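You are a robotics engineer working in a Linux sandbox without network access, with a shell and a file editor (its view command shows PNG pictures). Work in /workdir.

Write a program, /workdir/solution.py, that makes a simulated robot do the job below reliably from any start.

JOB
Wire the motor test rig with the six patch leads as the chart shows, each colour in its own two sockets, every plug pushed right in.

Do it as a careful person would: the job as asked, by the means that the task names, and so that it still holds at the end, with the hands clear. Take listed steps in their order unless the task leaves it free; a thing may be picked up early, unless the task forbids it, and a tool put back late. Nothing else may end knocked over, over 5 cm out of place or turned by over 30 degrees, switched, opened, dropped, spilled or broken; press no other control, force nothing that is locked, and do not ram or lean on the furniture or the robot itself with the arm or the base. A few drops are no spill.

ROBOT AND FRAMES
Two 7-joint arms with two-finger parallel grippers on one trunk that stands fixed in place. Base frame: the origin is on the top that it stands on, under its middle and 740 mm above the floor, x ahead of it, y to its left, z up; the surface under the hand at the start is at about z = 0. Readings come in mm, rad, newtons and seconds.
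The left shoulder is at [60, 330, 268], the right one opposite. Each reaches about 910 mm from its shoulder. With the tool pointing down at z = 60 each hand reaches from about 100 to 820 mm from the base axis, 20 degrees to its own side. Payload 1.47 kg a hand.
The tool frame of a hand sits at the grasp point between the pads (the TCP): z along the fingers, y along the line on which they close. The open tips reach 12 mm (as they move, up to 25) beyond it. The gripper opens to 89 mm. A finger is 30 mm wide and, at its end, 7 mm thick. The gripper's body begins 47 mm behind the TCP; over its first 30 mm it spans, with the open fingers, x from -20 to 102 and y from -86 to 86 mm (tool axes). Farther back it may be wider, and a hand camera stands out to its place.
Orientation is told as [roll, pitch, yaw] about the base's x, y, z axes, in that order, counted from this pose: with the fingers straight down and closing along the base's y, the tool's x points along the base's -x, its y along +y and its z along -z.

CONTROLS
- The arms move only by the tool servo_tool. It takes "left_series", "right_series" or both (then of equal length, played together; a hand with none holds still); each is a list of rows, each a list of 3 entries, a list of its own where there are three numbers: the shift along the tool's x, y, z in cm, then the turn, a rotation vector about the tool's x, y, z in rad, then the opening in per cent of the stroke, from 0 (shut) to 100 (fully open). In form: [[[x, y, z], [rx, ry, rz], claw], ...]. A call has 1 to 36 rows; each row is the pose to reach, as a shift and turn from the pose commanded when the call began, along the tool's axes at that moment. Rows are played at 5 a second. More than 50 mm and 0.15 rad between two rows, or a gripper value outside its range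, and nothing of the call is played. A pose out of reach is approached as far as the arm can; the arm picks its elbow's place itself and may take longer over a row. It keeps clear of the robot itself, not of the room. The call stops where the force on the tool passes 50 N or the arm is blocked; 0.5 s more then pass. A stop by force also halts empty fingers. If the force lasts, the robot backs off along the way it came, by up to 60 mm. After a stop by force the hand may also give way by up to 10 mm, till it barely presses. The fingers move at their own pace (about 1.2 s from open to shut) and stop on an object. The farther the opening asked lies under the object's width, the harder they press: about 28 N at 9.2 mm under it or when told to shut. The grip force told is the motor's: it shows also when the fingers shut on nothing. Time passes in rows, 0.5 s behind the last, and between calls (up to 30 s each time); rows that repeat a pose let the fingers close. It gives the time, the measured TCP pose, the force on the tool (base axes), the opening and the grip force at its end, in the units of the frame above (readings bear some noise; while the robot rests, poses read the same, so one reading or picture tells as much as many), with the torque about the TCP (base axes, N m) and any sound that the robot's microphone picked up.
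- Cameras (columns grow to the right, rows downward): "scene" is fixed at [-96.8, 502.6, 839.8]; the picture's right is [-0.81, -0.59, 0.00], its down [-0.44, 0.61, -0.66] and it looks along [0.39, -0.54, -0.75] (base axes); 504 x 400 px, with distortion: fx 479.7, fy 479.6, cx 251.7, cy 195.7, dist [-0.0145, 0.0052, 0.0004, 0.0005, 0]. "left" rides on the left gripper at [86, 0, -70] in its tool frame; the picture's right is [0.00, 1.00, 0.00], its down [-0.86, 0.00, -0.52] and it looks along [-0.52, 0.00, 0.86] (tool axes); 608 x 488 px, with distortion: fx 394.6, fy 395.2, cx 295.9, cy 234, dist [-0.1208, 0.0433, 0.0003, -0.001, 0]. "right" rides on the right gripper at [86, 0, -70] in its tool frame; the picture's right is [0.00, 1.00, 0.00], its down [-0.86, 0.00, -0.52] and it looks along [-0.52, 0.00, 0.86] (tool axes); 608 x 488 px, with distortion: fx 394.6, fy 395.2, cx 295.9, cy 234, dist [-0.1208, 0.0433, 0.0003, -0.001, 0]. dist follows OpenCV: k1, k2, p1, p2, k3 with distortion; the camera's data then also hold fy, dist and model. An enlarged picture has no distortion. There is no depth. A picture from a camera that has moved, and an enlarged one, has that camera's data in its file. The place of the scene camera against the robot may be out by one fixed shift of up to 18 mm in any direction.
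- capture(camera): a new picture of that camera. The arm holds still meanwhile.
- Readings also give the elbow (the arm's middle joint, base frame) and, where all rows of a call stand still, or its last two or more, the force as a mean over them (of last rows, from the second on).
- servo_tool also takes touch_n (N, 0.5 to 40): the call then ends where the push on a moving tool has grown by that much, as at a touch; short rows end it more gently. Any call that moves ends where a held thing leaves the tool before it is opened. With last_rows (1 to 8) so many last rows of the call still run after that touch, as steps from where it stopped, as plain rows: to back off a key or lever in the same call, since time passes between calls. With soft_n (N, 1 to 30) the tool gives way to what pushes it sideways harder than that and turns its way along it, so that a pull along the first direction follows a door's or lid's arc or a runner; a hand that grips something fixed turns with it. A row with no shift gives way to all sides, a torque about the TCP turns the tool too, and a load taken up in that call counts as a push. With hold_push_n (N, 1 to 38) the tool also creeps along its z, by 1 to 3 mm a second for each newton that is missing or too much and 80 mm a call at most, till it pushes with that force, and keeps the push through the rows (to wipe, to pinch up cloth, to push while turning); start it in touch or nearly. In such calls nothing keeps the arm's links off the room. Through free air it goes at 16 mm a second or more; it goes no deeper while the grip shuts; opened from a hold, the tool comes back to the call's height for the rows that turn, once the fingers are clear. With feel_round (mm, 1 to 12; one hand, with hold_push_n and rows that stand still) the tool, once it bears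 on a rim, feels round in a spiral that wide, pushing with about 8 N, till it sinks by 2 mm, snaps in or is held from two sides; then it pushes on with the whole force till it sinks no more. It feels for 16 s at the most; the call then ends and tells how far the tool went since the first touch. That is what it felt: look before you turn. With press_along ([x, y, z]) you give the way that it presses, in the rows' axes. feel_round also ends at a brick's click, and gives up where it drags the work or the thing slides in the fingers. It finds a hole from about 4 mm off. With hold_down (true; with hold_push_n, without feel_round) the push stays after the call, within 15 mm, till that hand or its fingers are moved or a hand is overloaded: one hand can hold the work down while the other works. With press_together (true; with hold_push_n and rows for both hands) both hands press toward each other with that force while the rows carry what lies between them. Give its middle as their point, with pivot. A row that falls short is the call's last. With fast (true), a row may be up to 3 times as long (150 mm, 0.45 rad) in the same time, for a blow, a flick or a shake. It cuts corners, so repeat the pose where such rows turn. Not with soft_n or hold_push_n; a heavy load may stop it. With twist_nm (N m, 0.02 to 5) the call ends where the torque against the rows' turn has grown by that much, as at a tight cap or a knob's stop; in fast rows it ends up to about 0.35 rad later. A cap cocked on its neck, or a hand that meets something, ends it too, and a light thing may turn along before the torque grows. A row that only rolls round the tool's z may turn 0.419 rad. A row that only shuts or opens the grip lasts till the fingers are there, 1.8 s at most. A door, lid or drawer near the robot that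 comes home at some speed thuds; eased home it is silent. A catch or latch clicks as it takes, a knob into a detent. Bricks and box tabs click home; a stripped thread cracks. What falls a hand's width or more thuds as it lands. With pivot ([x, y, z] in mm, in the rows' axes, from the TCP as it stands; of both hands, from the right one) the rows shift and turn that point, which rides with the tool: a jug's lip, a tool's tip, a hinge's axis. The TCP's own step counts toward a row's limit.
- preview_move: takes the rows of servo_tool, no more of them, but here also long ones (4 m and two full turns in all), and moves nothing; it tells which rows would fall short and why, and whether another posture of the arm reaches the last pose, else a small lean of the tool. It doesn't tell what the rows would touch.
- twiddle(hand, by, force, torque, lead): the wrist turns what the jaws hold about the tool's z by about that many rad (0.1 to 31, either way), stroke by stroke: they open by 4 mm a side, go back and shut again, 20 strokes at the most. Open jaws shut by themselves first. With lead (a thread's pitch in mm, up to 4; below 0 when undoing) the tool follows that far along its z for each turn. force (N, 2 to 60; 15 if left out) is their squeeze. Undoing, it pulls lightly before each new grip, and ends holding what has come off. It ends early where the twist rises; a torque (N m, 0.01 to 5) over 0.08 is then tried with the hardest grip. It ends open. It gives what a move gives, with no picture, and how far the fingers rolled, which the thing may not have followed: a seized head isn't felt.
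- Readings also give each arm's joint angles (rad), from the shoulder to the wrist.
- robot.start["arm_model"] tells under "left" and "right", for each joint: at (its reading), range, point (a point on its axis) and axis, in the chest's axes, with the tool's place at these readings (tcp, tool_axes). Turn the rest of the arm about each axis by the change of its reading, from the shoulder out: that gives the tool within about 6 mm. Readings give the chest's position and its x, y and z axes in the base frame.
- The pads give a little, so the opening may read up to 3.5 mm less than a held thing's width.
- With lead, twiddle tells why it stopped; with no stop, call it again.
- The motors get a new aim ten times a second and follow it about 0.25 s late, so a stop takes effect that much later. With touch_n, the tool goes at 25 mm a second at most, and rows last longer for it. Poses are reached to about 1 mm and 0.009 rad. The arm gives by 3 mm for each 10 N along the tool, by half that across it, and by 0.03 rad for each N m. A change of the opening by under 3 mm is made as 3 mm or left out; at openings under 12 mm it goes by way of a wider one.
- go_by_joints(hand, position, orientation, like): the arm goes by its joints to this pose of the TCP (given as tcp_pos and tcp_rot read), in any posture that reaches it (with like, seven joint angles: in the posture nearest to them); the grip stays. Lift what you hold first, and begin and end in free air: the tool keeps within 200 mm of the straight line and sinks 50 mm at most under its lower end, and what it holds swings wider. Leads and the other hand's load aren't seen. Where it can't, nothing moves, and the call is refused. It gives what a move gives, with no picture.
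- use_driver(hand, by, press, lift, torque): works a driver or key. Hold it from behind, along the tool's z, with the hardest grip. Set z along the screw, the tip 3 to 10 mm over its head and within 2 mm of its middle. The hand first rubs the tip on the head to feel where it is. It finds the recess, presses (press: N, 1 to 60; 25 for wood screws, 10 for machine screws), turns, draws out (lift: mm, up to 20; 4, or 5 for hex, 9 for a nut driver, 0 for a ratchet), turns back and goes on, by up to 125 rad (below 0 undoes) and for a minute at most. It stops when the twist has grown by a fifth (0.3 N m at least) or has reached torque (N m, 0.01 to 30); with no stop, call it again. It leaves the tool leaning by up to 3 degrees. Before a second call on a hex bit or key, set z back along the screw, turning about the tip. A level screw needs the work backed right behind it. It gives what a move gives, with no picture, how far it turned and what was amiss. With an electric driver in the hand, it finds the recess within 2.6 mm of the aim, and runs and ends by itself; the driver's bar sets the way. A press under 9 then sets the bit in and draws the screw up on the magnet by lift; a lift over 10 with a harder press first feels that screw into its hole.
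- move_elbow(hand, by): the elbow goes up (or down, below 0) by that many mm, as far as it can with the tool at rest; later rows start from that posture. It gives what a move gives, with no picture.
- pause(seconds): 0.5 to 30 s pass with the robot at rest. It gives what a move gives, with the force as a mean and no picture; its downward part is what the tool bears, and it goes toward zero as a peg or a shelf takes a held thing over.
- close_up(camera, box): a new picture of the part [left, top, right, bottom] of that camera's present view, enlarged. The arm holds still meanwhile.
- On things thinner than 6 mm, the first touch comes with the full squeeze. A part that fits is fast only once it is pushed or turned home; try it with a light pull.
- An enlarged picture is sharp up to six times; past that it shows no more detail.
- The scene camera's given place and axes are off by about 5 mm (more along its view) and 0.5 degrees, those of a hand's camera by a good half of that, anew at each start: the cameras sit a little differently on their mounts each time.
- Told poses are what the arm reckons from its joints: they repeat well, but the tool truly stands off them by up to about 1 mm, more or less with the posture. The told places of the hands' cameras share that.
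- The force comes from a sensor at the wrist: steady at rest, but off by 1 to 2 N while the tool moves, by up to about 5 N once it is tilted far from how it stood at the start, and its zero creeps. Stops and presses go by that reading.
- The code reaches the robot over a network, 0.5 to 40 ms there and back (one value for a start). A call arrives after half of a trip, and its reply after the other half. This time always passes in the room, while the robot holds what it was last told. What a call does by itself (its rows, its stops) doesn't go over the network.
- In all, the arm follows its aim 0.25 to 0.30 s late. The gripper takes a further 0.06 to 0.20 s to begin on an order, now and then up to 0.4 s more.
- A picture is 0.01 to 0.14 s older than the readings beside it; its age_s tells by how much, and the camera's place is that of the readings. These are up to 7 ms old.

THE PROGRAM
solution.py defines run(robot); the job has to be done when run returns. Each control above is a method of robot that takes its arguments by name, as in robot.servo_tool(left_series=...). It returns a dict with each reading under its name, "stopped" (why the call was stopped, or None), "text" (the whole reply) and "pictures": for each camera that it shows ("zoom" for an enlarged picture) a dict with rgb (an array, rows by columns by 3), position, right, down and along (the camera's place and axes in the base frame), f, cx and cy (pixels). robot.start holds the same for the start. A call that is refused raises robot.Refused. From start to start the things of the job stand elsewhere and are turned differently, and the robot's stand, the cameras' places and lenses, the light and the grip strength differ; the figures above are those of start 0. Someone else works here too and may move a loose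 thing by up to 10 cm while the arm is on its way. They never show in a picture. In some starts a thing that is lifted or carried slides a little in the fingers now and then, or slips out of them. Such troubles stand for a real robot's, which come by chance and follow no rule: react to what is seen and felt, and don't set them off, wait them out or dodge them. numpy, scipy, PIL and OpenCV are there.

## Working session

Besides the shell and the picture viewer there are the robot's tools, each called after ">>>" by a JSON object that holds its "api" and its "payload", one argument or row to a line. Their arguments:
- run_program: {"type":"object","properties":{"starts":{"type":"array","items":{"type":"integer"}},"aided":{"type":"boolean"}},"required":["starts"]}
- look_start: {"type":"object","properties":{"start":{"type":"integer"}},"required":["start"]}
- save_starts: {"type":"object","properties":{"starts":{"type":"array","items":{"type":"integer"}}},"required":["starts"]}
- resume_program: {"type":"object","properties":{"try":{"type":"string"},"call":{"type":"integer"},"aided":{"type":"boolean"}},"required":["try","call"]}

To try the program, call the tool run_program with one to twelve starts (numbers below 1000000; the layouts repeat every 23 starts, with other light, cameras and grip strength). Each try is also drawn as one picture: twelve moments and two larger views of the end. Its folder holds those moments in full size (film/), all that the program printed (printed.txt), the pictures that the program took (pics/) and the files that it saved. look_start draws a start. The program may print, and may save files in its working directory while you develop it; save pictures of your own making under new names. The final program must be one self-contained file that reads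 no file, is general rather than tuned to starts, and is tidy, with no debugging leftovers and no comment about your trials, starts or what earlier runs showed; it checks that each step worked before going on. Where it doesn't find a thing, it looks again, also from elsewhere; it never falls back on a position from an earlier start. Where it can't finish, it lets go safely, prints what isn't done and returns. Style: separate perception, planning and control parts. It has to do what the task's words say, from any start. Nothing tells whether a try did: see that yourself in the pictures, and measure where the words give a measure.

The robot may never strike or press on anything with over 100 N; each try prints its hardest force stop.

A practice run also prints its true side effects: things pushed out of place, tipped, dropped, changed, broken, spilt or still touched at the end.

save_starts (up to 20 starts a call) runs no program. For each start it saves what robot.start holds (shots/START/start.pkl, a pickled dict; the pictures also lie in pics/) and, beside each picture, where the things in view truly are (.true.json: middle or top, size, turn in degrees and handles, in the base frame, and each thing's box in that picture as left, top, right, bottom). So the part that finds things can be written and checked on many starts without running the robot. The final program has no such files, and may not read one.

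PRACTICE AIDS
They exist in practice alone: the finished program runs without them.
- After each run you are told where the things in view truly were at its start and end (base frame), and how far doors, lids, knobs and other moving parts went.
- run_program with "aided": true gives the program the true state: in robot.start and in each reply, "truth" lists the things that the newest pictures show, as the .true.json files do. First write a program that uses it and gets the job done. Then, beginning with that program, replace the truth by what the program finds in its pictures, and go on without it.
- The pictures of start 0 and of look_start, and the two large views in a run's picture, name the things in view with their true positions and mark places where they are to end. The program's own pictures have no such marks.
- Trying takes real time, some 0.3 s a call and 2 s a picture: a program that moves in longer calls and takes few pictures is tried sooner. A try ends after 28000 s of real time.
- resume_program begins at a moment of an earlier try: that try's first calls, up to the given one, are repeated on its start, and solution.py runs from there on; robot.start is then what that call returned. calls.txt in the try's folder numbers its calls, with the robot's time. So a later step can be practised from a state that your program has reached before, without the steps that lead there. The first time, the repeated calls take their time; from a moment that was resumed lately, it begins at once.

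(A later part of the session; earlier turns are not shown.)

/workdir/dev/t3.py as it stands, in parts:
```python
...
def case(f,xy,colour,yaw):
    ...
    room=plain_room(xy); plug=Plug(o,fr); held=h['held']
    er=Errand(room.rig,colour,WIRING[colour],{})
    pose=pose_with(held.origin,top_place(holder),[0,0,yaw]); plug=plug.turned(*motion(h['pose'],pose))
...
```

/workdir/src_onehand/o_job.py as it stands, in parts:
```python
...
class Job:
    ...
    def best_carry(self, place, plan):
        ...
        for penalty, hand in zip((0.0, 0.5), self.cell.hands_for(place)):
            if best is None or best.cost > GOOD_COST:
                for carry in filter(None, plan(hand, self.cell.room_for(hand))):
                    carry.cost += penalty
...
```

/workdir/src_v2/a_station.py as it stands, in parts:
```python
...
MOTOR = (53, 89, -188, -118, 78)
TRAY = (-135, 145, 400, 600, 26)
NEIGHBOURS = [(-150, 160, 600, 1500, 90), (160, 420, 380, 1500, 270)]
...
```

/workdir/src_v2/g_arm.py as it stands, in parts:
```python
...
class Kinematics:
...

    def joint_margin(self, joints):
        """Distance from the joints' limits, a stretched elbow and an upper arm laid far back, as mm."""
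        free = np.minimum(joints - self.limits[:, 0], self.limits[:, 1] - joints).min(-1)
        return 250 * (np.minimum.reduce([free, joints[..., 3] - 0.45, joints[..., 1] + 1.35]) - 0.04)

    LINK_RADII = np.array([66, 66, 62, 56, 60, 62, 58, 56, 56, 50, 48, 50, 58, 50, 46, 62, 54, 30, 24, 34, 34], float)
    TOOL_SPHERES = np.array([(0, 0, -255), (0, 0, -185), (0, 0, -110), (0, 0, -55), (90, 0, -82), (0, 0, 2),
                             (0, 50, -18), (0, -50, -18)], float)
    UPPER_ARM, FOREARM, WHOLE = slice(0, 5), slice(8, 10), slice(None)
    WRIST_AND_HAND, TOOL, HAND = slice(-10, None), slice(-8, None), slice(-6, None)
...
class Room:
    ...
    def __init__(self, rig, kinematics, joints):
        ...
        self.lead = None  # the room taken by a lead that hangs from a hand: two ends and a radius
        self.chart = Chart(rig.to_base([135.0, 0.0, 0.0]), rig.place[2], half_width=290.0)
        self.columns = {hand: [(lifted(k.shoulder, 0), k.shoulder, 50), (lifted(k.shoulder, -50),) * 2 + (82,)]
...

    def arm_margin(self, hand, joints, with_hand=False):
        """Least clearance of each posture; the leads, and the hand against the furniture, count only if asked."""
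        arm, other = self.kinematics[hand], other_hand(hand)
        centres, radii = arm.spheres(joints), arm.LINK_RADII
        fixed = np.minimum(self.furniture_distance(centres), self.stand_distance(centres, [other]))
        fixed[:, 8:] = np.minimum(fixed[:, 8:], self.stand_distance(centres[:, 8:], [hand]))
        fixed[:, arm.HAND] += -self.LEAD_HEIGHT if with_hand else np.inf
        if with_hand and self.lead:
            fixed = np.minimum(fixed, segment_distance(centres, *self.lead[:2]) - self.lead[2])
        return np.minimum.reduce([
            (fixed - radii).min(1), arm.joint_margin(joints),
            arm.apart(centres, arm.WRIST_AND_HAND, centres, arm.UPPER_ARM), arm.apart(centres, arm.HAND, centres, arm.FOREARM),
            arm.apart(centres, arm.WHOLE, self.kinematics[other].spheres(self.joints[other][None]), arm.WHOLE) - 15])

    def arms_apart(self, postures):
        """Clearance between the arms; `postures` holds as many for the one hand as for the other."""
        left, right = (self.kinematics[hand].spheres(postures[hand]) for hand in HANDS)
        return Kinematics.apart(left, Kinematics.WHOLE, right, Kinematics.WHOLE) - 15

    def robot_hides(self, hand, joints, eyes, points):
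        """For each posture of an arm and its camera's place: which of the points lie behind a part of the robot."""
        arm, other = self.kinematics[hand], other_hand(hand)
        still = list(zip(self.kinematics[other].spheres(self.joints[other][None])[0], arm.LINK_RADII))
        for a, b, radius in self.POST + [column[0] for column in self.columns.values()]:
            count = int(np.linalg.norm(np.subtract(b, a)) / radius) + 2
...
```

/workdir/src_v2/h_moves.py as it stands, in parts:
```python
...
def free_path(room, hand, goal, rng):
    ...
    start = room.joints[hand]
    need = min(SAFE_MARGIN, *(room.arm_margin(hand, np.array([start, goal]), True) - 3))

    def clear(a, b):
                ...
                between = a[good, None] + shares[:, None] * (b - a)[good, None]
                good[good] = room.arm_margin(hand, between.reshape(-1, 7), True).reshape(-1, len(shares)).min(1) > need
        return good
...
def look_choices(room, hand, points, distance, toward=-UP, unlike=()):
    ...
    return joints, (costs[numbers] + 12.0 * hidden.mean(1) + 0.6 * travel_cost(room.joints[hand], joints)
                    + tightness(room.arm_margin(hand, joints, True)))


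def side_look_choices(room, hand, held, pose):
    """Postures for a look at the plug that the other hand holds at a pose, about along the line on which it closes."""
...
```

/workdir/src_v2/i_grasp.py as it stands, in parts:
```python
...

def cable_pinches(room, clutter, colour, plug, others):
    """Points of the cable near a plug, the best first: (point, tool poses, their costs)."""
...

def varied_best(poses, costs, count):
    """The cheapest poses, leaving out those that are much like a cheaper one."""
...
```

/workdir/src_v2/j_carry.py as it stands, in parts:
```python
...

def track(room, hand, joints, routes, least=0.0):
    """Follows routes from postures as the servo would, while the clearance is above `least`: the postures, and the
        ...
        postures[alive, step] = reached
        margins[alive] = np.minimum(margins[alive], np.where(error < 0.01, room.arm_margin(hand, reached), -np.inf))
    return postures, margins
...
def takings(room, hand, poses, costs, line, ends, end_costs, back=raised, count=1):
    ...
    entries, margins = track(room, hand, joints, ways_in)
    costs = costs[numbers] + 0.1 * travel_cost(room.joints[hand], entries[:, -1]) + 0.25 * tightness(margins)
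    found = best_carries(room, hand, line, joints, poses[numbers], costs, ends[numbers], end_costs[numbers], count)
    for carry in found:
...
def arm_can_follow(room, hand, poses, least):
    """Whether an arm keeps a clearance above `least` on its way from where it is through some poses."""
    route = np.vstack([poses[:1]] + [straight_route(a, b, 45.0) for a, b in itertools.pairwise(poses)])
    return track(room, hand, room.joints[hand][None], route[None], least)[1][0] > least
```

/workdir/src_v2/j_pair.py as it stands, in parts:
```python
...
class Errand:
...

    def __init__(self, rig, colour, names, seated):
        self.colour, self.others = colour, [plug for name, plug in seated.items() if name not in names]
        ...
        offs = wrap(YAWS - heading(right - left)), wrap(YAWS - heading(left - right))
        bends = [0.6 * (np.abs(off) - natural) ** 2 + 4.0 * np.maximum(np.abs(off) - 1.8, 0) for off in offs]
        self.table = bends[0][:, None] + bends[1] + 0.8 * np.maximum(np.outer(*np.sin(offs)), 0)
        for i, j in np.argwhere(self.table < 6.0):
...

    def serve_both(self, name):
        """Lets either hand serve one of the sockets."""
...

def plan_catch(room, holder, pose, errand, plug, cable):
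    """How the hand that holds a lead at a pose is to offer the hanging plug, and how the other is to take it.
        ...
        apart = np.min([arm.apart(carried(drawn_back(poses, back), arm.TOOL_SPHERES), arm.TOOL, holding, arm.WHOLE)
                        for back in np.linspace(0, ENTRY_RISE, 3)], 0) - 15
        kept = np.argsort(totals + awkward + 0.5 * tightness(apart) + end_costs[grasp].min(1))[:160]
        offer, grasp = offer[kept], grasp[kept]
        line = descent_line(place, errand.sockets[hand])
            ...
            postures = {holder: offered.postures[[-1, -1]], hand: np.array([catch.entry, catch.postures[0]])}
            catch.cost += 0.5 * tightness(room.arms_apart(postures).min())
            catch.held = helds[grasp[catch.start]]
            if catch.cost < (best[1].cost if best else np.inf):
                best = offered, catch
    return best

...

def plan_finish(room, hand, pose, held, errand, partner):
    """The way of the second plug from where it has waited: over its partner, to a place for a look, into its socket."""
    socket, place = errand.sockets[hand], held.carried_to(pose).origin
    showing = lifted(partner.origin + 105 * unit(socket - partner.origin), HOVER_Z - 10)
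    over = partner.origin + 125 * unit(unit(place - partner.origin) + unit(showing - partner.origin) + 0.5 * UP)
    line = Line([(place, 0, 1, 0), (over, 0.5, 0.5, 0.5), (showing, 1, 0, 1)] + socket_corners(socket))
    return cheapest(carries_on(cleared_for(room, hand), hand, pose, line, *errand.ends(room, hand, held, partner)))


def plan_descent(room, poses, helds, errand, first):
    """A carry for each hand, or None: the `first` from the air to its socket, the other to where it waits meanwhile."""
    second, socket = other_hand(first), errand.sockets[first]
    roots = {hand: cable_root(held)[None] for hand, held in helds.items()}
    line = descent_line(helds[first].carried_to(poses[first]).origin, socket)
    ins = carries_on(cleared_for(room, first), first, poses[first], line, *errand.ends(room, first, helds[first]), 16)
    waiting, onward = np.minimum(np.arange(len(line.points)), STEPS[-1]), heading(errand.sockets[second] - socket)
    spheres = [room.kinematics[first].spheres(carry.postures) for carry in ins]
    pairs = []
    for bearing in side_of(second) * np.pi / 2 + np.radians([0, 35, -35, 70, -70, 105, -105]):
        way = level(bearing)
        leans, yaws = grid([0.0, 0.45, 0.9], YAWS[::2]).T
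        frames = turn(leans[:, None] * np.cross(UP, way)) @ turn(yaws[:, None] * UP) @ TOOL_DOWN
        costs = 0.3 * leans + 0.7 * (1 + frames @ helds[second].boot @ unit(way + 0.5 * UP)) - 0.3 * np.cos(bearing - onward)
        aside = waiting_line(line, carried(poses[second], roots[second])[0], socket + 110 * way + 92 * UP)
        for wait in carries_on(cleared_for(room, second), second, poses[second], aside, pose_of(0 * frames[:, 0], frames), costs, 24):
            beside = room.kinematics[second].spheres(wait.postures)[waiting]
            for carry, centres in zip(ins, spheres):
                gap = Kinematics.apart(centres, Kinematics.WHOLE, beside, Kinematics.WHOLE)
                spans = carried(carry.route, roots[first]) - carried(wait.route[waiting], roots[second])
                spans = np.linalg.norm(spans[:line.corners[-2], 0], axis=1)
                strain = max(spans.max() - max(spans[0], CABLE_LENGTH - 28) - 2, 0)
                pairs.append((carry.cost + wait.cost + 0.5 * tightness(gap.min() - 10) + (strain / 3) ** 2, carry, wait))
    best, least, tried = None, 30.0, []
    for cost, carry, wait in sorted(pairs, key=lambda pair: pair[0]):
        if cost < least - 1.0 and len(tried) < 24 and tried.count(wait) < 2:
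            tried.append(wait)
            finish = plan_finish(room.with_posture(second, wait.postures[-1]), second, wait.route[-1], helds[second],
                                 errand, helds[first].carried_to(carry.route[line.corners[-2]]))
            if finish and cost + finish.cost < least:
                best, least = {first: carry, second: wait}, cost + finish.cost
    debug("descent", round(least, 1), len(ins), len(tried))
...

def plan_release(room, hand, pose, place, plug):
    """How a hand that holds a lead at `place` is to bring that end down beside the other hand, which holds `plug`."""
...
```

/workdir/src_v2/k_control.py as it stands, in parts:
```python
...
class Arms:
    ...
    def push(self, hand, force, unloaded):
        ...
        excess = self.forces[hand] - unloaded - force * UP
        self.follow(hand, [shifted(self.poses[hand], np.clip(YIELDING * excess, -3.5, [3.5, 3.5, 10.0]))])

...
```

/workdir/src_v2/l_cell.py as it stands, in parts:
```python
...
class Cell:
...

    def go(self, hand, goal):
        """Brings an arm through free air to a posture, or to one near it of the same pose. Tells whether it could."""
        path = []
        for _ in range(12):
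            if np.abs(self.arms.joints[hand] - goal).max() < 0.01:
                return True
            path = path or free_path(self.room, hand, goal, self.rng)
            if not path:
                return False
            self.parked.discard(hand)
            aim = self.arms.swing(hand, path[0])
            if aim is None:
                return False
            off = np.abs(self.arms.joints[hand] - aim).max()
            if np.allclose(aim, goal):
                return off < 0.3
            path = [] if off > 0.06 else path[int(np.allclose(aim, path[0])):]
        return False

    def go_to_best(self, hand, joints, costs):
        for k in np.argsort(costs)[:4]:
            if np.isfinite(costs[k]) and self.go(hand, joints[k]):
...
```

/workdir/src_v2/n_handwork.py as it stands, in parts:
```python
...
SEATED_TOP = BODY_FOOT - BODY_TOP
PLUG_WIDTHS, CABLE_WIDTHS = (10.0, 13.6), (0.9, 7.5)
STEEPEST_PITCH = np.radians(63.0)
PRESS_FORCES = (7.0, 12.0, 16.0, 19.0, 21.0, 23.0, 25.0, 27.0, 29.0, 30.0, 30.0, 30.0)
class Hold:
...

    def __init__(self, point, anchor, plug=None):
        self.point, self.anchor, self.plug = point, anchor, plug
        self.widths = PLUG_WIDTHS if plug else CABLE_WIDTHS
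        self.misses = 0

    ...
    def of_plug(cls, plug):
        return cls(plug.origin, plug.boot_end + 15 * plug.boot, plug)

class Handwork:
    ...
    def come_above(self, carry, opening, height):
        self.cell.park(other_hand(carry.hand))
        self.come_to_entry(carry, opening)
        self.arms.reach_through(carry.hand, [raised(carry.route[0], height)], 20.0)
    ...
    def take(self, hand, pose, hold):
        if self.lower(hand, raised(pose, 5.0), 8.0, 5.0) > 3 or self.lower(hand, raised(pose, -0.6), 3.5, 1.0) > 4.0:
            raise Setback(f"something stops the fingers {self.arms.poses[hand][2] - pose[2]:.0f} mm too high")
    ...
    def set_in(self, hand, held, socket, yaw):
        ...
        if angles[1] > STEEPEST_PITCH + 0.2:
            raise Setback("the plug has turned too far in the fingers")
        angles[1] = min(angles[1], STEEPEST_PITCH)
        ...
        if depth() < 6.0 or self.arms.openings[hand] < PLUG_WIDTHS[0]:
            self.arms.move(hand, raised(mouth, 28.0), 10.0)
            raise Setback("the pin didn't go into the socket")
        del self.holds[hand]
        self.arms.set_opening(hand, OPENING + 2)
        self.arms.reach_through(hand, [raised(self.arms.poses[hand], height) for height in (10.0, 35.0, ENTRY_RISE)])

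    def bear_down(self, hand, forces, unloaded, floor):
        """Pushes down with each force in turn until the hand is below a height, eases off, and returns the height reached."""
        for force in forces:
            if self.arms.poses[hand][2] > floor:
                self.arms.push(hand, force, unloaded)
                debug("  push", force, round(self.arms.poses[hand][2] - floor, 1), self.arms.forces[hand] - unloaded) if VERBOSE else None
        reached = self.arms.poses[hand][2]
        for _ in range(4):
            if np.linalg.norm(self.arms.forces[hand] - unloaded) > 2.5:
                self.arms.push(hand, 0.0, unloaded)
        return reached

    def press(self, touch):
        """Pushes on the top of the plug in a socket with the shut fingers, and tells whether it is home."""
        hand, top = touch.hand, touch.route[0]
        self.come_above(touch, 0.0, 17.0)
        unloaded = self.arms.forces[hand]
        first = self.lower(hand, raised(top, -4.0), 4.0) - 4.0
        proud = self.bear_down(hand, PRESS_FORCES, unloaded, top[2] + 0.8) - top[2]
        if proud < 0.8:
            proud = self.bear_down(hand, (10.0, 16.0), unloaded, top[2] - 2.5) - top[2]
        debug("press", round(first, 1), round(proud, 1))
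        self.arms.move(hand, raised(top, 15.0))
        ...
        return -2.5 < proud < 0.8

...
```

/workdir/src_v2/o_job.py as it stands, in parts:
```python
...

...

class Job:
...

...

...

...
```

```bash
cd /workdir; sed -n '/^def frames_of/,/^def straight_route/p' src/a_head.py | grep -v '^$' | head -70; cat > dev/u.py <<'E'
from dbg import *
def winding_length(route, held, far_ends, thr=0.45):
    axis = unit(held.pin + UP)
    side = unit(np.cross(axis, held.boot))
    ways = unit(np.einsum("...j,...jk->...k", far_ends - route[..., :3], frames_of(route)) - held.boot_end)
    angles, slips = np.arctan2(ways @ side, ways @ np.cross(side, axis)), ways @ axis > thr
    for step in range(1, angles.shape[-1]):
        wound = angles[..., step - 1] + wrap(angles[..., step] - angles[..., step - 1])
        angles[..., step] = np.where(slips[..., step], angles[..., step], wound)
    bends = np.where(np.abs(angles) > np.pi, np.abs(angles), np.arccos(np.clip(ways @ held.boot, -1, 1)))
    return 13 * np.maximum(bends - 0.7, 0)
seqs=pickle.load(open('seqs.pkl','rb')); out=[]
for d,n,first,R,helds,F in seqs:
    E={h:carried(R[h],helds[h].boot_end[None])[:,0] for h in HANDS}
    need=np.linalg.norm(E['left']-E['right'],axis=1)+sum(winding_length(R[h],helds[h],E[other_hand(h)]) for h in HANDS)
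    out.append((F,need[0],need[len(need)//2:].max(),d[-7:],n))
out.sort(reverse=True)
print(' '.join('%.0f:%d/%d'%o[:3] for o in out))
E
cd dev; python3 u.py
```

```text
def frames_of(poses):
    """Tool frames of poses; a pose is x, y, z, roll, pitch, yaw."""
    angles = np.asarray(poses, float)[..., 3:]
    return Rotation.from_euler("xyz", angles.reshape(-1, 3)).as_matrix().reshape(angles.shape + (3,)) @ TOOL_DOWN
def pose_of(position, frame):
    angles = Rotation.from_matrix((frame @ TOOL_DOWN).reshape(-1, 3, 3)).as_euler("xyz")
    return np.concatenate([position, angles.reshape(np.shape(position))], -1)
def lean_and_twist(poses):
    """How the tool is turned from upright: by a twist about the vertical, and then by a lean, a rotation vector."""
    frames = frames_of(poses)
    leans = unit(np.cross(-UP, frames[..., 2])) * np.arccos(np.clip(-frames[..., 2, 2:], -1, 1))
    return leans, heading((turn(-leans) @ frames @ TOOL_DOWN)[..., 0])
def carried(poses, points):
    """Where points that are given in the tool's axes are at each pose."""
    return np.asarray(points, float) @ frames_of(poses).swapaxes(-1, -2) + np.asarray(poses)[..., None, :3]
def motion(before, after):
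    """The turn and the shift that take what rides with the tool from one pose to another."""
    spin = frames_of(after) @ frames_of(before).T
    return spin, after[:3] - spin @ before[:3]
def moved_poses(poses, spin, shift):
    return pose_of(poses[..., :3] @ spin.T + shift, spin @ frames_of(poses))
def pose_with(point, place, angles):
    """The pose of these angles that brings a point of the tool to a place."""
    place, angles = np.broadcast_arrays(np.asarray(place, float), np.asarray(angles, float))
    return np.concatenate([place - frames_of(np.concatenate([place, angles], -1)) @ point, angles], -1)
def shifted(pose, shift):
    return pose + np.concatenate([shift, np.zeros_like(shift)], -1)
def raised(pose, height):
    return shifted(pose, np.asarray(height, float)[..., None] * UP)
def drawn_back(pose, distance):
    return shifted(pose, -np.asarray(distance, float)[..., None] * frames_of(pose)[..., 2])
def straight_route(start, goal, step, least=1):
20:181/200 19:118/105 16:162/174 9:164/192 7:169/196 7:176/185 5:174/194 2:165/193 2:171/155 2:151/163 1:174/197 1:192/177 1:163/154 1:179/195 1:175/175 1:162/134 1:187/135 1:172/134 1:169/140 1:195/149 1:180/193 1:103/149 1:174/160 1:140/171 1:165/135 1:156/134 1:173/170 1:175/139 1:155/164 1:172/147 1:173/154 1:162/165 1:185/147 1:178/108 1:167/164 1:178/149 1:162/163 1:139/147 1:146/171 1:164/160 1:177/190 1:159/165 1:175/165 1:162/149 1:166/141 1:195/174 1:183/134 1:166/170 1:159/162 1:167/152 1:153/167 1:165/160 1:178/142 1:162/141 1:185/139 1:135/127 1:127/168 1:175/155 1:177/145 1:172/165 1:152/140 1:196/138 1:177/153 1:172/159 1:166/166 1:158/174 1:150/138 1:178/149 1:172/132 1:175/168 1:211/133 1:189/136 1:170/146 1:168/143 1:176/169 1:109/149 1:190/137 1:180/166 1:178/170 1:175/144 0:183/168 0:146/139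 0:183/144 0:150/142 0:139/143 0:177/145 0:154/137
```

```bash
cd /workdir/dev; cat > p1.py <<'E'
from ed import *
# ---- arm margins
cut('g_arm.py','    def joint_margin(self, joints):','    LINK_RADII =','''    def joint_margin(self, joints):
        """Distance from the joints' limits, a stretched elbow, an upper arm laid far back and a locked wrist, as mm."""
        free = np.minimum(joints - self.limits[:, 0], self.limits[:, 1] - joints).min(-1)
        unlocked = np.hypot(joints[..., 5], np.minimum(np.abs(joints[..., 1]), np.abs(np.cos(joints[..., 4]))))
        return 250 * (np.minimum.reduce([free, joints[..., 3] - 0.45, joints[..., 1] + 1.35, unlocked - 0.08]) - 0.04)

''')
sub('g_arm.py','''        self.chart = Chart(rig.to_base([135.0''','''        self.refused = {hand: [] for hand in HANDS}  # postures that the robot wouldn't go to
        self.chart = Chart(rig.to_base([135.0''')
cut('g_arm.py','    def arm_margin(self','    def arms_apart(','''    def arm_margin(self, hand, joints, with_hand=False):
        """Least clearance of each posture; the leads, and the hand against the furniture, count only if asked.

        With the elbow behind and the wrist above the shoulder the robot doesn't keep to a posture; that counts too."""
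        arm, other = self.kinematics[hand], other_hand(hand)
        centres, radii = arm.spheres(joints), arm.LINK_RADII
        fixed = np.minimum(self.furniture_distance(centres), self.stand_distance(centres, [other]))
        fixed[:, 8:] = np.minimum(fixed[:, 8:], self.stand_distance(centres[:, 8:], [hand]))
        fixed[:, arm.HAND] += -self.LEAD_HEIGHT if with_hand else np.inf
        if with_hand and self.lead:
            fixed = np.minimum(fixed, segment_distance(centres, *self.lead[:2]) - self.lead[2])
        elevation = np.arcsin(unit(centres[:, arm.WRIST] - arm.shoulder)[:, 2])
        beside = self.kinematics[other].spheres(self.joints[other][None])
        return np.minimum.reduce([
            (fixed - radii).min(1), arm.joint_margin(joints), 250 * np.maximum(joints[:, 1] + 0.9, 0.92 - elevation),
            arm.apart(centres, arm.WRIST_AND_HAND, centres, arm.UPPER_ARM),
            arm.apart(centres, arm.HAND, centres, arm.FOREARM),
            arm.apart(centres, arm.WHOLE, beside, arm.WHOLE) - (25 if with_hand else 15)])

    def refusal_costs(self, hand, joints):
        """The cost of postures that are like one that the robot has refused."""
        return 6.0 * sum(np.abs(joints - refused)[:, :6].max(1) < 0.4 for refused in self.refused[hand])

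''')
sub('g_arm.py','UPPER_ARM, FOREARM, WHOLE = slice(0, 5), slice(8, 10), slice(None)','UPPER_ARM, FOREARM, WRIST, WHOLE = slice(0, 5), slice(8, 10), 12, slice(None)')
sub('h_moves.py','''    need = min(SAFE_MARGIN, *(room.arm_margin(hand, np.array([start, goal]), True) - 3))
''','''    at_start, at_goal = room.arm_margin(hand, np.array([start, goal]), True) - 3

    def is_free(joints):
        need = np.minimum(np.clip(min(at_start, at_goal), 8.0, SAFE_MARGIN),
                          np.minimum(at_start + 40 * np.maximum(np.abs(joints - start).max(1) - 0.3, 0),
                                     at_goal + 40 * np.maximum(np.abs(joints - goal).max(1) - 0.3, 0)))
        return room.arm_margin(hand, joints, True) > need
''')
sub('h_moves.py','good[good] = room.arm_margin(hand, between.reshape(-1, 7), True).reshape(-1, len(shares)).min(1) > need','good[good] = is_free(between.reshape(-1, 7)).reshape(-1, len(shares)).all(1)')
sub('h_moves.py','''+ tightness(room.arm_margin(hand, joints, True)))


def side_look''','''+ tightness(room.arm_margin(hand, joints, True)) + room.refusal_costs(hand, joints))


def side_look''')
sub('j_carry.py','''    costs = costs[numbers] + 0.1 * travel_cost(room.joints[hand], entries[:, -1]) + 0.25 * tightness(margins)
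''','''    costs = (costs[numbers] + 0.1 * travel_cost(room.joints[hand], entries[:, -1]) + 0.25 * tightness(margins)
             + room.refusal_costs(hand, entries[:, -1]))
''')
sub('j_carry.py','for a, b in itertools.pairwise(poses)])\n    return track(room, hand, room.joints[hand][None], route[None], least)[1][0] > least','for a, b in itertools.pairwise(poses)])\n    return track(room, hand, room.joints[hand][None], np.repeat(route, 2, 0)[None], least, 0.05)[1][0] > least')
sub('j_carry.py','def track(room, hand, joints, routes, least=0.0):','def track(room, hand, joints, routes, least=0.0, lag=0.01):')
sub('j_carry.py','np.where(error < 0.01, room','np.where(error < lag, room')
cut('l_cell.py','    def go(self, hand, goal):','    def go_to_best','''    def go(self, hand, goal):
        """Brings an arm through free air to a posture, or to one near it of the same pose. Tells whether it could."""
        path = []
        for _ in range(8):
            if np.abs(self.arms.joints[hand] - goal).max() < 0.01:
                return True
            path = path or free_path(self.room, hand, goal, self.rng)
            aim = self.arms.swing(hand, path[0]) if path else None
            if aim is None:
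                break
            self.parked.discard(hand)
            off = np.abs(self.arms.joints[hand] - aim).max()
            if np.allclose(aim, goal):
                if off < 0.3:
                    return True
                break
            path = [] if off > 0.06 else path[int(np.allclose(aim, path[0])):]
        self.room.refused[hand] = self.room.refused[hand][-5:] + [goal]
        return False

''')
sub('l_cell.py','''            path = path or free_path(self.room, hand, goal, self.rng)
            aim = self.arms.swing(hand, path[0]) if path else None
            if aim is None:
                break
            self.parked.discard(hand)
''','''            path = path or free_path(self.room, hand, goal, self.rng)
            self.parked.discard(hand)
            aim = self.arms.swing(hand, path[0]) if path else None
            if aim is None:
                break
''')
sub('a_station.py','TRAY = (-135, 145, 400,','TRAY = (-135, 145, 404,')

# ---- the cable's length
sub('j_pair.py','''    def __init__(self, rig, colour, names, seated):''','''    def __init__(self, rig, colour, names, seated, faults):''')
cut('j_pair.py','        self.table = bends[0][:, None]','    def serve_both','''        for bend, name in zip(bends, self.names.values()):
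            bend += sum(3.0 * np.exp(-(wrap(YAWS - failed) / 0.8) ** 2) for failed in faults[name])
        self.table = bends[0][:, None] + bends[1] + 0.8 * np.maximum(np.outer(*np.sin(offs)), 0)
        for i, j in np.ndindex(self.table.shape):
            course = cable_course(seated_plug(left, YAWS[i]), seated_plug(right, YAWS[j]))
            gaps = np.linalg.norm(course[:, None, :2] - empty, axis=-1).min(0)
            self.table[i, j] += 5.0 * np.exp(-(gaps / 27) ** 2).sum()
        self.table -= self.table.min()

''')
sub('j_pair.py','4.0 * np.maximum(np.abs(off) - 1.8, 0)','5.0 * np.maximum(np.abs(off) - 1.75, 0)')
sub('j_pair.py','''def plan_catch(room''','''def waiting_place(socket, bearing):
    return socket + 105 * level(bearing) + 82 * UP


def winding(routes, held, far_ends):
    """How much cable it takes, at each step of some routes, to get round the held plug toward the far end."""
    axis = unit(held.pin + UP)
    side = unit(np.cross(axis, held.boot))
    ways = unit(np.einsum("...j,...jk->...k", far_ends - routes[..., :3], frames_of(routes)) - held.boot_end)
    angles, slips_off = np.arctan2(ways @ side, ways @ np.cross(side, axis)), ways @ axis > 0.45
    for step in range(1, angles.shape[-1]):
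        wound = angles[..., step - 1] + wrap(angles[..., step] - angles[..., step - 1])
        angles[..., step] = np.where(slips_off[..., step], angles[..., step], wound)
    bends = np.where(np.abs(angles) > np.pi, np.abs(angles), np.arccos(np.clip(ways @ held.boot, -1, 1)))
    return 13.0 * np.maximum(bends - 0.7, 0)


def strain_costs(routes, held, far_routes, far_held):
    """The cost of stretching the cable between two plugs that ride on two tools."""
    ends, far_ends = carried(routes, held.boot_end[None])[..., 0, :], carried(far_routes, far_held.boot_end[None])[..., 0, :]
    needed = np.linalg.norm(ends - far_ends, axis=-1) + winding(routes, held, far_ends) + winding(far_routes, far_held, ends)
    taut = CABLE_LENGTH - 10
    allowed = taut + np.maximum(needed[..., :1] + 5 - taut, 0) * np.clip(1.5 - np.arange(needed.shape[-1]) / 10, 0, 1)
    return (np.maximum(needed - allowed, 0).max(-1) / 9) ** 2


def catch_strain(catch, socket, root, side):
    """About the least cost of strain on the cable as a hand takes the plug that it has caught to its socket."""
    route = catch.route[:len(STEPS)]
    far_ends = np.array([waiting_line(catch.line, root, waiting_place(socket, side * np.pi / 2 + turned)).points
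                         for turned in (-0.6, 0.0, 0.6)])
    return (np.maximum(winding(route, catch.held, far_ends)[:, 10:].max(1).min() - 25, 0) / 9) ** 2


def plan_catch(room''')
sub('j_pair.py','''            catch.cost += 0.5 * tightness(room.arms_apart(postures).min())
            catch.held = helds[grasp[catch.start]]
''','''            catch.held = helds[grasp[catch.start]]
            catch.cost += (0.5 * tightness(room.arms_apart(postures).min() - 10)
                           + catch_strain(catch, errand.sockets[hand], place + HANG * UP, side_of(holder)))
''')
cut('j_pair.py','def plan_finish(','def plan_release(','''def plan_finish(room, hand, pose, held, errand, partner):
    """The way of the second plug from where it has waited: over its partner, to a place for a look, into its socket."""
    socket, place = errand.sockets[hand], held.carried_to(pose).origin
    showing = lifted(partner.origin + 95 * unit(socket - partner.origin), HOVER_Z - 10)
    over = partner.origin + 105 * unit(unit(place - partner.origin) + unit(showing - partner.origin) + 0.5 * UP)
    line = Line([(place, 0, 1, 0), (over, 0.5, 0.5, 0.5), (showing, 1, 0, 1)] + socket_corners(socket))
    carries = carries_on(cleared_for(room, hand), hand, pose, line, *errand.ends(room, hand, held, partner), 4)
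    for carry in carries:
        carry.cost += (np.maximum(winding(carry.route[:line.corners[-2]], held, partner.boot_end).max() - 30, 0) / 9) ** 2
    return cheapest(carries)


def plan_descent(room, poses, helds, errand, first):
    """A carry for each hand, or None: the `first` from the air to its socket, the other to where it waits meanwhile."""
    second, socket = other_hand(first), errand.sockets[first]
    line = descent_line(helds[first].carried_to(poses[first]).origin, socket)
    ins = carries_on(cleared_for(room, first), first, poses[first], line, *errand.ends(room, first, helds[first]), 16)
    if not ins:
        return None
    waiting, onward = np.minimum(np.arange(len(line.points)), STEPS[-1]), heading(errand.sockets[second] - socket)
    routes, home = np.array([carry.route for carry in ins]), line.corners[-2]
    spheres = [room.kinematics[first].spheres(carry.postures) for carry in ins]
    pressing = socket + (50 + np.outer([1, 0], ENTRY_RISE) - Kinematics.TOOL_SPHERES[:4, 2])[..., None] * UP
    root = cable_root(helds[second].carried_to(poses[second]))
    pairs = []
    for bearing in side_of(second) * np.pi / 2 + np.radians([0, 35, -35, 70, -70, 105, -105]):
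        way = level(bearing)
        leans, yaws = grid([0.0, 0.45, 0.9], YAWS[::2]).T
        frames = turn(leans[:, None] * np.cross(UP, way)) @ turn(yaws[:, None] * UP) @ TOOL_DOWN
        costs = (0.8 * (leans == 0) + 0.7 * (1 + frames @ helds[second].boot @ unit(way + 0.5 * UP))
                 - 0.3 * np.cos(bearing - onward))
        aside, ends = waiting_line(line, root, waiting_place(socket, bearing)), pose_of(0 * frames[:, 0], frames)
        for wait in carries_on(cleared_for(room, second), second, poses[second], aside, ends, costs, 24):
            beside = room.kinematics[second].spheres(wait.postures)[waiting]
            strains = strain_costs(routes[:, :home], helds[first], wait.route[waiting[:home]], helds[second])
            above = np.linalg.norm(pressing[:, :, None] - beside[-1], axis=-1) - Kinematics.LINK_RADII - 58
            cramped = min(0.4 * tightness(above.min() - 15), 2.5)
            for carry, centres, strain in zip(ins, spheres, strains):
                gap = Kinematics.apart(centres, Kinematics.WHOLE, beside, Kinematics.WHOLE).min()
                pairs.append((carry.cost + wait.cost + 0.5 * tightness(gap - 15) + strain + cramped, carry, wait))
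    best, least, tried = None, 30.0, []
    for cost, carry, wait in sorted(pairs, key=lambda pair: pair[0]):
        if cost < least - 1.0 and len(tried) < 24 and tried.count(wait) < 2:
            tried.append(wait)
            finish = plan_finish(room.with_posture(second, wait.postures[-1]), second, wait.route[-1], helds[second],
                                 errand, helds[first].carried_to(carry.route[home]))
            if finish and cost + finish.cost < least:
                best, least = {first: carry, second: wait}, cost + finish.cost
    debug("descent", round(least, 1), len(ins), len(tried))
    return best and (least, best)


''')
sub('j_pair.py','(50 + np.outer([1, 0], ENTRY_RISE) - Kinematics','(50 + np.array([[0.0], [ENTRY_RISE]]) - Kinematics')
sub('j_pair.py','"""A carry for each hand, or None: the `first` from the air to its socket, the other to where it waits meanwhile."""','"""The cost and a carry for each hand, or None: the `first` goes from the air to its socket, the other to where it\n    waits meanwhile, with room for the first to press its plug home."""')
E
python3 p1.py; sed -i 's/er=Errand(room.rig,colour,WIRING\[colour\],{})/er=Errand(room.rig,colour,WIRING[colour],{},{n:[] for n in SOCKETS})/' t3.py
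cat > t.py <<'E'
from t3 import *
import dbg
for xy,colour,(room,holder,pose,er,plug,cable,held) in cases(int(sys.argv[1])):
    t=time.time(); plan=plan_catch(room,holder,pose,er,plug,cable); t1=time.time()
    print('\n',xy,colour[:3],'t%.0f'%np.degrees(plug.tilt),plan and 'c%.1f s%d'%(plan[1].cost,np.degrees(np.arccos(np.clip(plan[1].held.pin[2],-1,1)))),'%.0fs'%(t1-t),end=' ')
    if not plan: continue
    of,ca=plan; room.joints[holder]=of.postures[-1]; room.joints[ca.hand]=ca.postures[0]
    d=plan_descent(room,{holder:of.route[-1],ca.hand:ca.route[0]},{holder:held,ca.hand:ca.held},er,ca.hand)
    print(d and 'd%.1f'%d[0],'%.0fs'%(time.time()-t1),end=' ')
    if not d: continue
    for h,c in d[1].items(): room.joints[h]=c.postures[-1]
    to=plan_touch(room,ca.hand,er.sockets[ca.hand]+24*UP,[])
    print(to and 'touch %.1f p%.1f'%(to.cost,to.route[0][4]),to and len(free_path(room,ca.hand,to.entry,np.random.default_rng(0)) or []),end='')
E
(python3 t.py 1 > /tmp/t1.txt 2>&1 &) ; python3 t.py 11 > /tmp/t11.txt 2>&1; sleep 5; paste /tmp/t1.txt /tmp/t11.txt | column -t -s$'\t'
```

```text
bash: column: command not found
```

```bash
cd /workdir/dev; sleep 20; paste /tmp/t1.txt /tmp/t11.txt
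```

```text
	
 (280, -115) yel t124 c0.7 s45 4s d6.4 7s touch 1.2 p0.0 3	 (280, -265) red t124 c1.0 s35 3s d2.6 2s touch 0.6 p0.0 2
 (330, -15) red t71 c0.5 s0 3s d2.1 4s touch 0.3 p0.0 1	 (330, -315) yel t71 c0.5 s0 2s d2.9 4s touch 0.4 p0.0 1
 (330, -65) bla t22 None 7s 	 (280, -265) red t22 c3.4 s35 2s d5.1 2s touch 2.4 p-0.3 2
 (330, -115) blu t146 c3.3 s61 6s d4.5 5s touch 1.1 p0.0 1	 (330, -315) red t146 c2.5 s62 4s None 3s 
 (330, -215) yel t44 c1.4 s19 2s d3.2 5s touch 0.8 p0.0 1	 (330, -315) gre t44 c1.3 s34 7s d2.9 2s touch 1.8 p0.3 1
 (280, -265) blu t123 c4.6 s44 19s d7.5 3s touch 0.7 p0.0 2	 (330, -315) whi t123 c4.1 s44 14s d8.1 1s touch 1.3 p0.0 1
 (280, -265) bla t86 c0.8 s19 2s d6.3 3s touch 2.1 p0.7 2	 (280, -265) yel t86 c2.1 s34 5s d3.7 2s touch 0.6 p0.0 2
 (330, -15) bla t84 c0.5 s20 3s d3.3 3s touch 0.9 p0.0 1	 (330, -315) red t84 c0.5 s0 2s d2.3 2s touch 0.7 p0.0 1
 (330, -315) red t38 None 9s 	 (280, -265) blu t38 c2.2 s62 3s d2.2 2s touch 1.5 p0.0 2
 (330, -315) bla t121 c1.2 s45 3s d6.2 2s touch 1.3 p0.3 1	 (330, -315) blu t121 c5.1 s62 28s d0.7 2s touch 1.2 p0.3 2
 (330, -15) blu t133 c1.0 s45 2s d8.5 3s touch 2.5 p-0.3 2	 (330, -315) gre t133 c3.3 s55 4s d6.9 2s touch 1.2 p0.7 1
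```

```bash
cd /workdir/dev; cat > u.py <<'E'
from t3 import *
import dbg
for k,(xy,colour,(room,holder,pose,er,plug,cable,held)) in enumerate(cases(1)):
    if k not in (2,8): continue
    print(xy,colour,room.arm_margin(holder,room.joints[holder][None]),room.joints[holder])
    g,c=hanging_grasps(plug,cable); hand=other_hand(holder)
    helds=[plug.seen_from(x) for x in g]; ec=np.array([er.ends(room,hand,h)[1].min() for h in helds])
    print(c.round(1),ec.round(1),[round(np.degrees(np.arccos(min(h.pin[2],1)))) for h in helds])
    for x, y, z in ((370, 70, 0), (430, 40, 0), (310, 110, 0), (380, 110, -50), (400, 110, 30)):
        place = np.array([x, y * side_of(holder), CATCH_Z + z]); print(len(carries_on(room, holder, pose, Line([(plug.origin, 0, 1, 0), (place, 1, 1, 0)]), count=48)),end=' ')
    tk=dbg.takings
    def T(*a):
        o=tk(*a); print('takings',len(o),[round(x.cost,1) for x in o[:5]]); return o
    dbg.takings=T; plan_catch(room,holder,pose,er,plug,cable); dbg.takings=tk
E
python3 u.py
```

```text
(330, -65) black [108.97] [ 2.22 -0.26 -1.15  1.43 -0.24  1.82 -2.58]
[0.  0.1 0.1 0.3 0.3 0.4 0.4 1.  1.3 1.3 1.7 1.7 2.4 2.4 2.4 2.6 3.1 3.7 5.1 5.2 6.3 7.4 7.4 7.4] [0.  0.1 0.1 0.  0.1 0.3 0.3 0.  0.2 0.2 0.  0.  0.  0.  0.1 0.4 0.  0.  0.  0.  0.  0.  0.4 0.4] [0, 20, 35, 35, 35, 55, 55, 0, 55, 55, 20, 20, 0, 35, 35, 62, 0, 0, 0, 20, 0, 0, 62, 62]
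24 25 24 25 24 takings 30 [np.float64(0.8), np.float64(0.8), np.float64(0.8), np.float64(0.8), np.float64(0.8)]
takings 30 [np.float64(0.9), np.float64(0.9), np.float64(0.9), np.float64(0.9), np.float64(0.9)]
takings 30 [np.float64(0.7), np.float64(0.7), np.float64(0.7), np.float64(0.7), np.float64(0.7)]
takings 30 [np.float64(0.8), np.float64(0.8), np.float64(0.8), np.float64(0.8), np.float64(0.8)]
takings 30 [np.float64(0.8), np.float64(0.8), np.float64(0.8), np.float64(0.8), np.float64(0.8)]
(330, -315) red [93.54] [ 2.58 -0.53 -1.19  1.37 -0.52  1.93 -2.48]
[0.  0.  0.1 0.1 0.3 0.4 0.6 0.9 1.3 1.5 1.8 2.2 2.6 2.7 2.7 2.9 3.1 3.4 3.6 4.7 5.3 6.3 6.3 8.3] [0.  0.  0.1 0.  0.1 0.6 0.3 0.  0.3 0.2 0.  0.  0.  0.  0.1 0.  0.  0.  0.  0.  0.5 0.  0.  0. ] [0, 20, 35, 0, 35, 55, 55, 35, 55, 55, 20, 20, 0, 45, 45, 0, 20, 0, 0, 0, 62, 0, 0, 0]
27 6 20 24 26 takings 30 [np.float64(0.6), np.float64(0.6), np.float64(0.6), np.float64(0.6), np.float64(0.6)]
takings 30 [np.float64(0.6), np.float64(0.6), np.float64(0.6), np.float64(0.6), np.float64(0.6)]
takings 30 [np.float64(0.4), np.float64(0.4), np.float64(0.5), np.float64(0.5), np.float64(0.5)]
takings 30 [np.float64(0.4), np.float64(0.4), np.float64(0.5), np.float64(0.5), np.float64(0.5)]
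takings 30 [np.float64(0.5), np.float64(0.6), np.float64(0.6), np.float64(0.6), np.float64(0.6)]
```

```bash
cd /workdir/dev; cat > p2.py <<'E'
from ed import *
sub('j_pair.py','''                        for back in np.linspace(0, ENTRY_RISE, 3)], 0) - 15
        kept = np.argsort(totals + awkward + 0.5 * tightness(apart) + end_costs[grasp].min(1))[:160]''','''                        for back in np.linspace(0, ENTRY_RISE, 3)], 0)
        totals += 0.3 * tightness(apart - 25)
        kept = np.argsort(totals + awkward + end_costs[grasp].min(1))[:160]''')
sub('j_pair.py','(0.5 * tightness(room.arms_apart(postures).min() - 10)','(0.3 * tightness(room.arms_apart(postures).min() - 25)')
sub('g_arm.py','return Kinematics.apart(left, Kinematics.WHOLE, right, Kinematics.WHOLE) - 15','return Kinematics.apart(left, Kinematics.WHOLE, right, Kinematics.WHOLE)')

# ---- pinches on the plug itself
cut('i_grasp.py','def cable_pinches(','def varied_best','''def pinch_places(clutter, colour, plug):
    """Places on and near a plug by which its lead can merely be lifted: (point, heading, width, cost)."""
    places = [(plug.boot_end + 2 * plug.boot, heading(plug.boot), 2 * CABLE_RADIUS, 4.0 + 3.0 * (plug.score < SURE_SCORE))]
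    if plug.score > SURE_SCORE and abs(plug.pin[2]) < 0.5:
        places += [(plug.origin - 9 * plug.pin, heading(plug.pin), 2 * BODY_RADIUS, 2.0),
                   (plug.tip - 8 * plug.pin, heading(plug.pin), 2 * PIN_RADIUS, 3.5)]
    points = clutter.points[colour]
    points = points[segment_distance(points, plug.top, plug.tip) > 17]
    for point in points[np.unique(np.round(points[:, :2] / 5), axis=0, return_index=True)[1]]:
        near = points[np.linalg.norm((points - point)[:, :2], axis=1) < 7]
        if len(near) > 12:
            _, spreads, axes = np.linalg.svd((near - near.mean(0))[:, :2], full_matrices=False)
            cost = 4.5 + np.linalg.norm(near.mean(0) - plug.boot_end) / 25 + 3 * spreads[1] / spreads[0]
            places.append((near.mean(0), heading(axes[0]), 2 * CABLE_RADIUS, cost))
    return places


def pinches(room, clutter, plug, others, place, way, width):
    """Poses of the tool for pinching a lead at a place where it runs along the heading `way`, with their costs."""
    turned, pitch, offset = grid([0, np.pi, 0.3, -0.3, np.pi + 0.3, np.pi - 0.3], [0, -0.35, 0.35, -0.6, 0.6],
                                 [-12, -10, -5, 0, 5, 10, 12]).T
    angles = np.c_[0 * pitch, pitch, way + turned]
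    poses = np.array([pose_with(np.array([x, 0, FINGER_END]), place - 9 * UP, a) for x, a in zip(offset, angles)])
    tips = carried(poses, HAND_POINTS[HAND_POINTS[:, 2] > 15])
    poses = raised(poses, np.maximum((room.rig.height(tips, 1.0) - tips[..., 2]).max(1), 0))
    x, _, z = in_tool(poses, place[None])[:, 0].T
    thick = np.vstack([BOOT_SPHERES[:3], PLUG_SPHERES[:5]]) if width < BODY_RADIUS else BOOT_SPHERES
    gaps = np.min([finger_gaps(in_tool(poses, sphere_centres(plug, thick) - rise * UP), thick[:, 3], inner, OPENING)
                   for rise, inner in ((0, width + 3), (5, OPENING), (12, OPENING), (20, OPENING))], 0)
    good = (FINGER_END - z > 1.0) & (np.abs(x) < 12.5) & (gaps > -0.5)
    costs = (np.maximum(3 - FINGER_END + z, 0) / 4 + 2 * pitch ** 2 + width / 3 * np.abs(np.sin(turned))
             + 0.4 * np.maximum(2 - gaps, 0) + furniture_costs(room, poses) + plug_costs(poses, others)
             + 0.5 * clutter_costs(clutter, room.rig, poses, OPENING / 2, OPENING))
    return varied_best(poses, np.where(good, costs, np.inf), 6)


''')
sub('i_grasp.py','0.0 * 0','0.0 * 0') if 0 else None

# ---- hand work
cut('n_handwork.py','PLUG_WIDTHS, CABLE_WIDTHS','STEEPEST_PITCH','PLUG_WIDTHS, CABLE_WIDTHS = (10.0, 13.6), (0.9, 7.5)\n')
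sub('n_handwork.py','''    def __init__(self, point, anchor, plug=None):
        self.point, self.anchor, self.plug = point, anchor, plug
        self.widths = PLUG_WIDTHS if plug else CABLE_WIDTHS
''','''    def __init__(self, point, anchor, widths, plug=None):
        self.point, self.anchor, self.widths, self.plug = point, anchor, widths, plug
''')
sub('n_handwork.py','plug.boot_end + 15 * plug.boot, plug)','plug.boot_end + 15 * plug.boot, PLUG_WIDTHS, plug)')
sub('n_handwork.py','''        self.cell.park(other_hand(carry.hand))
        self.come_to_entry''','''        if other_hand(carry.hand) not in self.holds:
            self.cell.park(other_hand(carry.hand))
        self.come_to_entry''')
sub('n_handwork.py','''        if self.lower(hand, raised(pose, 5.0), 8.0, 5.0) > 3 or self.lower(hand, raised(pose, -0.6), 3.5, 1.0) > 4.0:''',
'''        allowed = 4.0 if hold.plug else 6.0
        if self.lower(hand, raised(pose, 5.0), 8.0, 5.0) > 3 or self.lower(hand, raised(pose, -0.6), 3.5, 1.0) > allowed:''')
sub('n_handwork.py','''            raise Setback("the plug has turned too far in the fingers")''','''            self.holds[hand].misses += MOST_MISSES
            raise Setback("the plug has turned too far in the fingers")''')
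sub('n_handwork.py','STEEPEST_PITCH = ','MOST_MISSES = 3\nSTEEPEST_PITCH = ')
sub('n_handwork.py','''            self.arms.move(hand, raised(mouth, 28.0), 10.0)
''','''            self.holds[hand].misses += 1
            self.arms.move(hand, raised(mouth, 28.0), 10.0)
''')
sub('n_handwork.py','''        self.arms.reach_through(hand, [raised(self.arms.poses[hand], height) for height in (10.0, 35.0, ENTRY_RISE)])
''','''        self.lift_off(hand, (10.0, 35.0, ENTRY_RISE))

    def lift_off(self, hand, heights):
        """Raises an empty hand; it need not keep exactly to its way."""
        with contextlib.suppress(Setback):
            self.arms.reach_through(hand, [raised(self.arms.poses[hand], height) for height in heights])
''')
cut('n_handwork.py','    def bear_down(','    def withdraw(','''    def bear_down(self, hand, forces, unloaded, floor):
        """Pushes down with each force in turn until the hand is below a height, eases off, and returns the height reached."""
        for force in forces:
            if self.arms.poses[hand][2] <= floor or self.arms.push(hand, force, unloaded)["stopped"]:
                break
        reached = self.arms.poses[hand][2]
        for _ in range(4):
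            if np.linalg.norm(self.arms.forces[hand] - unloaded) > 2.5:
                self.arms.push(hand, 0.0, unloaded)
        return reached

    def press(self, touch):
        """Pushes on the top of the plug in a socket with the shut fingers, and returns how far it then stands proud."""
        hand, top = touch.hand, touch.route[0]
        self.come_above(touch, 0.0, 17.0)
        unloaded = self.arms.forces[hand]
        self.lower(hand, raised(top, -4.0), 4.0)
        proud = self.bear_down(hand, PRESS_FORCES, unloaded, top[2] + HOME_SLACK) - top[2]
        if proud < HOME_SLACK:
            proud = self.bear_down(hand, (10.0, 16.0), unloaded, top[2] + NO_PLUG) - top[2]
        debug("press", round(proud, 1))
        self.lift_off(hand, (15.0, ENTRY_RISE))
        return proud

''')
sub('n_handwork.py','MOST_MISSES = 3\n','HOME_SLACK, NO_PLUG = 0.8, -2.5  # how far above a seated top the pressing fingers may stop\nMOST_MISSES = 3\n')
sub('k_control.py','        self.follow(hand, [shifted(self.poses[hand], np.clip','        return self.follow(hand, [shifted(self.poses[hand], np.clip')

# ---- job
sub('o_job.py','PINCH_COST = 4.0\n','')
sub('o_job.py','("red", "blue", "green", "yellow", "white", "black")','("red", "blue", "green", "yellow", "black", "white")')
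sub('o_job.py','''        self.airs, self.failed_grasps = 0, []
''','''        self.airs, self.failed_grasps = 0, []
        self.faults = {name: [] for name in SOCKETS}  # the boot headings with which a plug didn't go home
        self.undoing = []  # sockets whose plugs are to come out and be laid down
''')
cut('o_job.py','    def lift_by_cable(','    def begin(','''    def lift_by_pinch(self, plug, clutter, far_end):
        room, others, options = self.cell.room, self.errand.others + self.lookout.others(plug), []
        for place, way, width, cost in pinch_places(clutter, self.errand.colour, plug):
            poses, costs = pinches(room, clutter, plug, others, place, way, width)
            if len(poses):
                options.append((place, width, poses, self.with_failures(poses, costs) + cost))
        for place, width, poses, costs in sorted(options, key=lambda option: option[3].min())[:4]:
            if lift := self.best_hand(place, lambda room, hand: plan_pinch(room, hand, place, poses, costs, far_end)):
                on_cable = width == 2 * CABLE_RADIUS
                anchor = place + 20 * unit(place - plug.origin) if on_cable else plug.boot_end + 15 * plug.boot
                widths = PLUG_WIDTHS if width > BODY_RADIUS else CABLE_WIDTHS
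                lift.hold = Hold(*in_tool(lift.route[:1], np.array([place, anchor]))[0], widths)
                lift.plug, lift.top = None if on_cable else plug, -1
                return lift
        return None

''')
sub('o_job.py','self.wiring[colour], self.plugs)','self.wiring[colour], self.plugs, self.faults)')
sub('o_job.py','''debug("lift", colour, hand, "plug" if lift.plug else "cable",''','''debug("lift", colour, hand, "plug" if lift.hold.plug else "pinch" if lift.plug else "cable",''')
sub('o_job.py','''            plug, clutter = self.lookout.measure(colour, rough)
            if plug.score > 0.3:''','''            try:
                plug, clutter = self.lookout.measure(colour, rough)
            except Setback:
                continue
            if plug.score > 0.3:''')
sub('o_job.py','''best.cost > GOOD_COST + 1:
            best = cheapest([best] + [self.lift_by_cable(*sight)''','''best.cost > GOOD_COST:
            best = cheapest([best] + [self.lift_by_pinch(*sight)''')
sub('o_job.py','''                raise Setback(f"the {holder} hand can't hold the lead up")''','''                self.airs = MOST_AIRS
                raise Setback(f"the {holder} hand can't hold the lead up")''')
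sub('o_job.py','MOST_TRIES = 14','MOST_TRIES, MOST_AIRS = 14, 14')
sub('o_job.py','if self.airs > 12:','if self.airs > MOST_AIRS or self.errand.names[hand] in self.undoing:')
sub('o_job.py','''        descent = fit and plan_descent(self.cell.room, self.arms.poses, helds, self.errand, surer)
        if descent:
''','''        cost, descent = fit and plan_descent(self.cell.room, self.arms.poses, helds, self.errand, surer) or (np.inf, None)
        if cost < GOOD_COST + 1.5 + 1.0 * self.airs:
''')
sub('o_job.py','''        self.work.holds[hand].misses += 1
        self.work.set_in(hand, held, socket, yaw)
        boot = frames_of(np.r_[0, 0, 0, upright_angles(held.pin, yaw)]) @ held.boot
        self.plugs[name], self.presses[name] = seated_plug(socket, heading(boot)), 0
''','''        boot = heading(frames_of(np.r_[0, 0, 0, upright_angles(held.pin, yaw)]) @ held.boot)
        try:
            self.work.set_in(hand, held, socket, yaw)
        except Setback:
            if self.work.holds[hand].misses == MOST_MISSES:
                self.note_fault(name, boot)
            raise
        self.plugs[name], self.presses[name] = seated_plug(socket, boot), 0
''')
sub('o_job.py','hold.misses < 3 and','hold.misses < MOST_MISSES and')
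sub('o_job.py','''        elif self.partner_of(self.errand.names[hand]) in self.plugs:
            self.set_second_in(hand)
        else:
            self.catch_far_end(hand)
''','''        elif (partner := self.partner_of(self.errand.names[hand])) not in self.plugs:
            self.catch_far_end(hand)
        elif self.presses[partner] == 0 and partner not in self.awkward:
            self.press_home(partner)
        else:
            self.set_second_in(hand)
''')
E
python3 p2.py; grep -n "PIN_RADIUS\|PIN_TIP =" ../src/d_plug.py | head -3; sed -n '/def put_down/,$p' ../src/o_job.py | head -5
```

```text
9:PIN_RADIUS, PIN_TIP = 1.85, 25.0
99:    sides(PIN, 2, BODY_FOOT + 1.0, PIN_TIP - 2.5, (PIN_RADIUS, PIN_RADIUS))
    def put_down(self):
        """Gives up on the lead in the hands, and lays it on a rack if it can."""
        *others, hand = self.work.holds
        for other in others:
            self.work.let_go(other)
```

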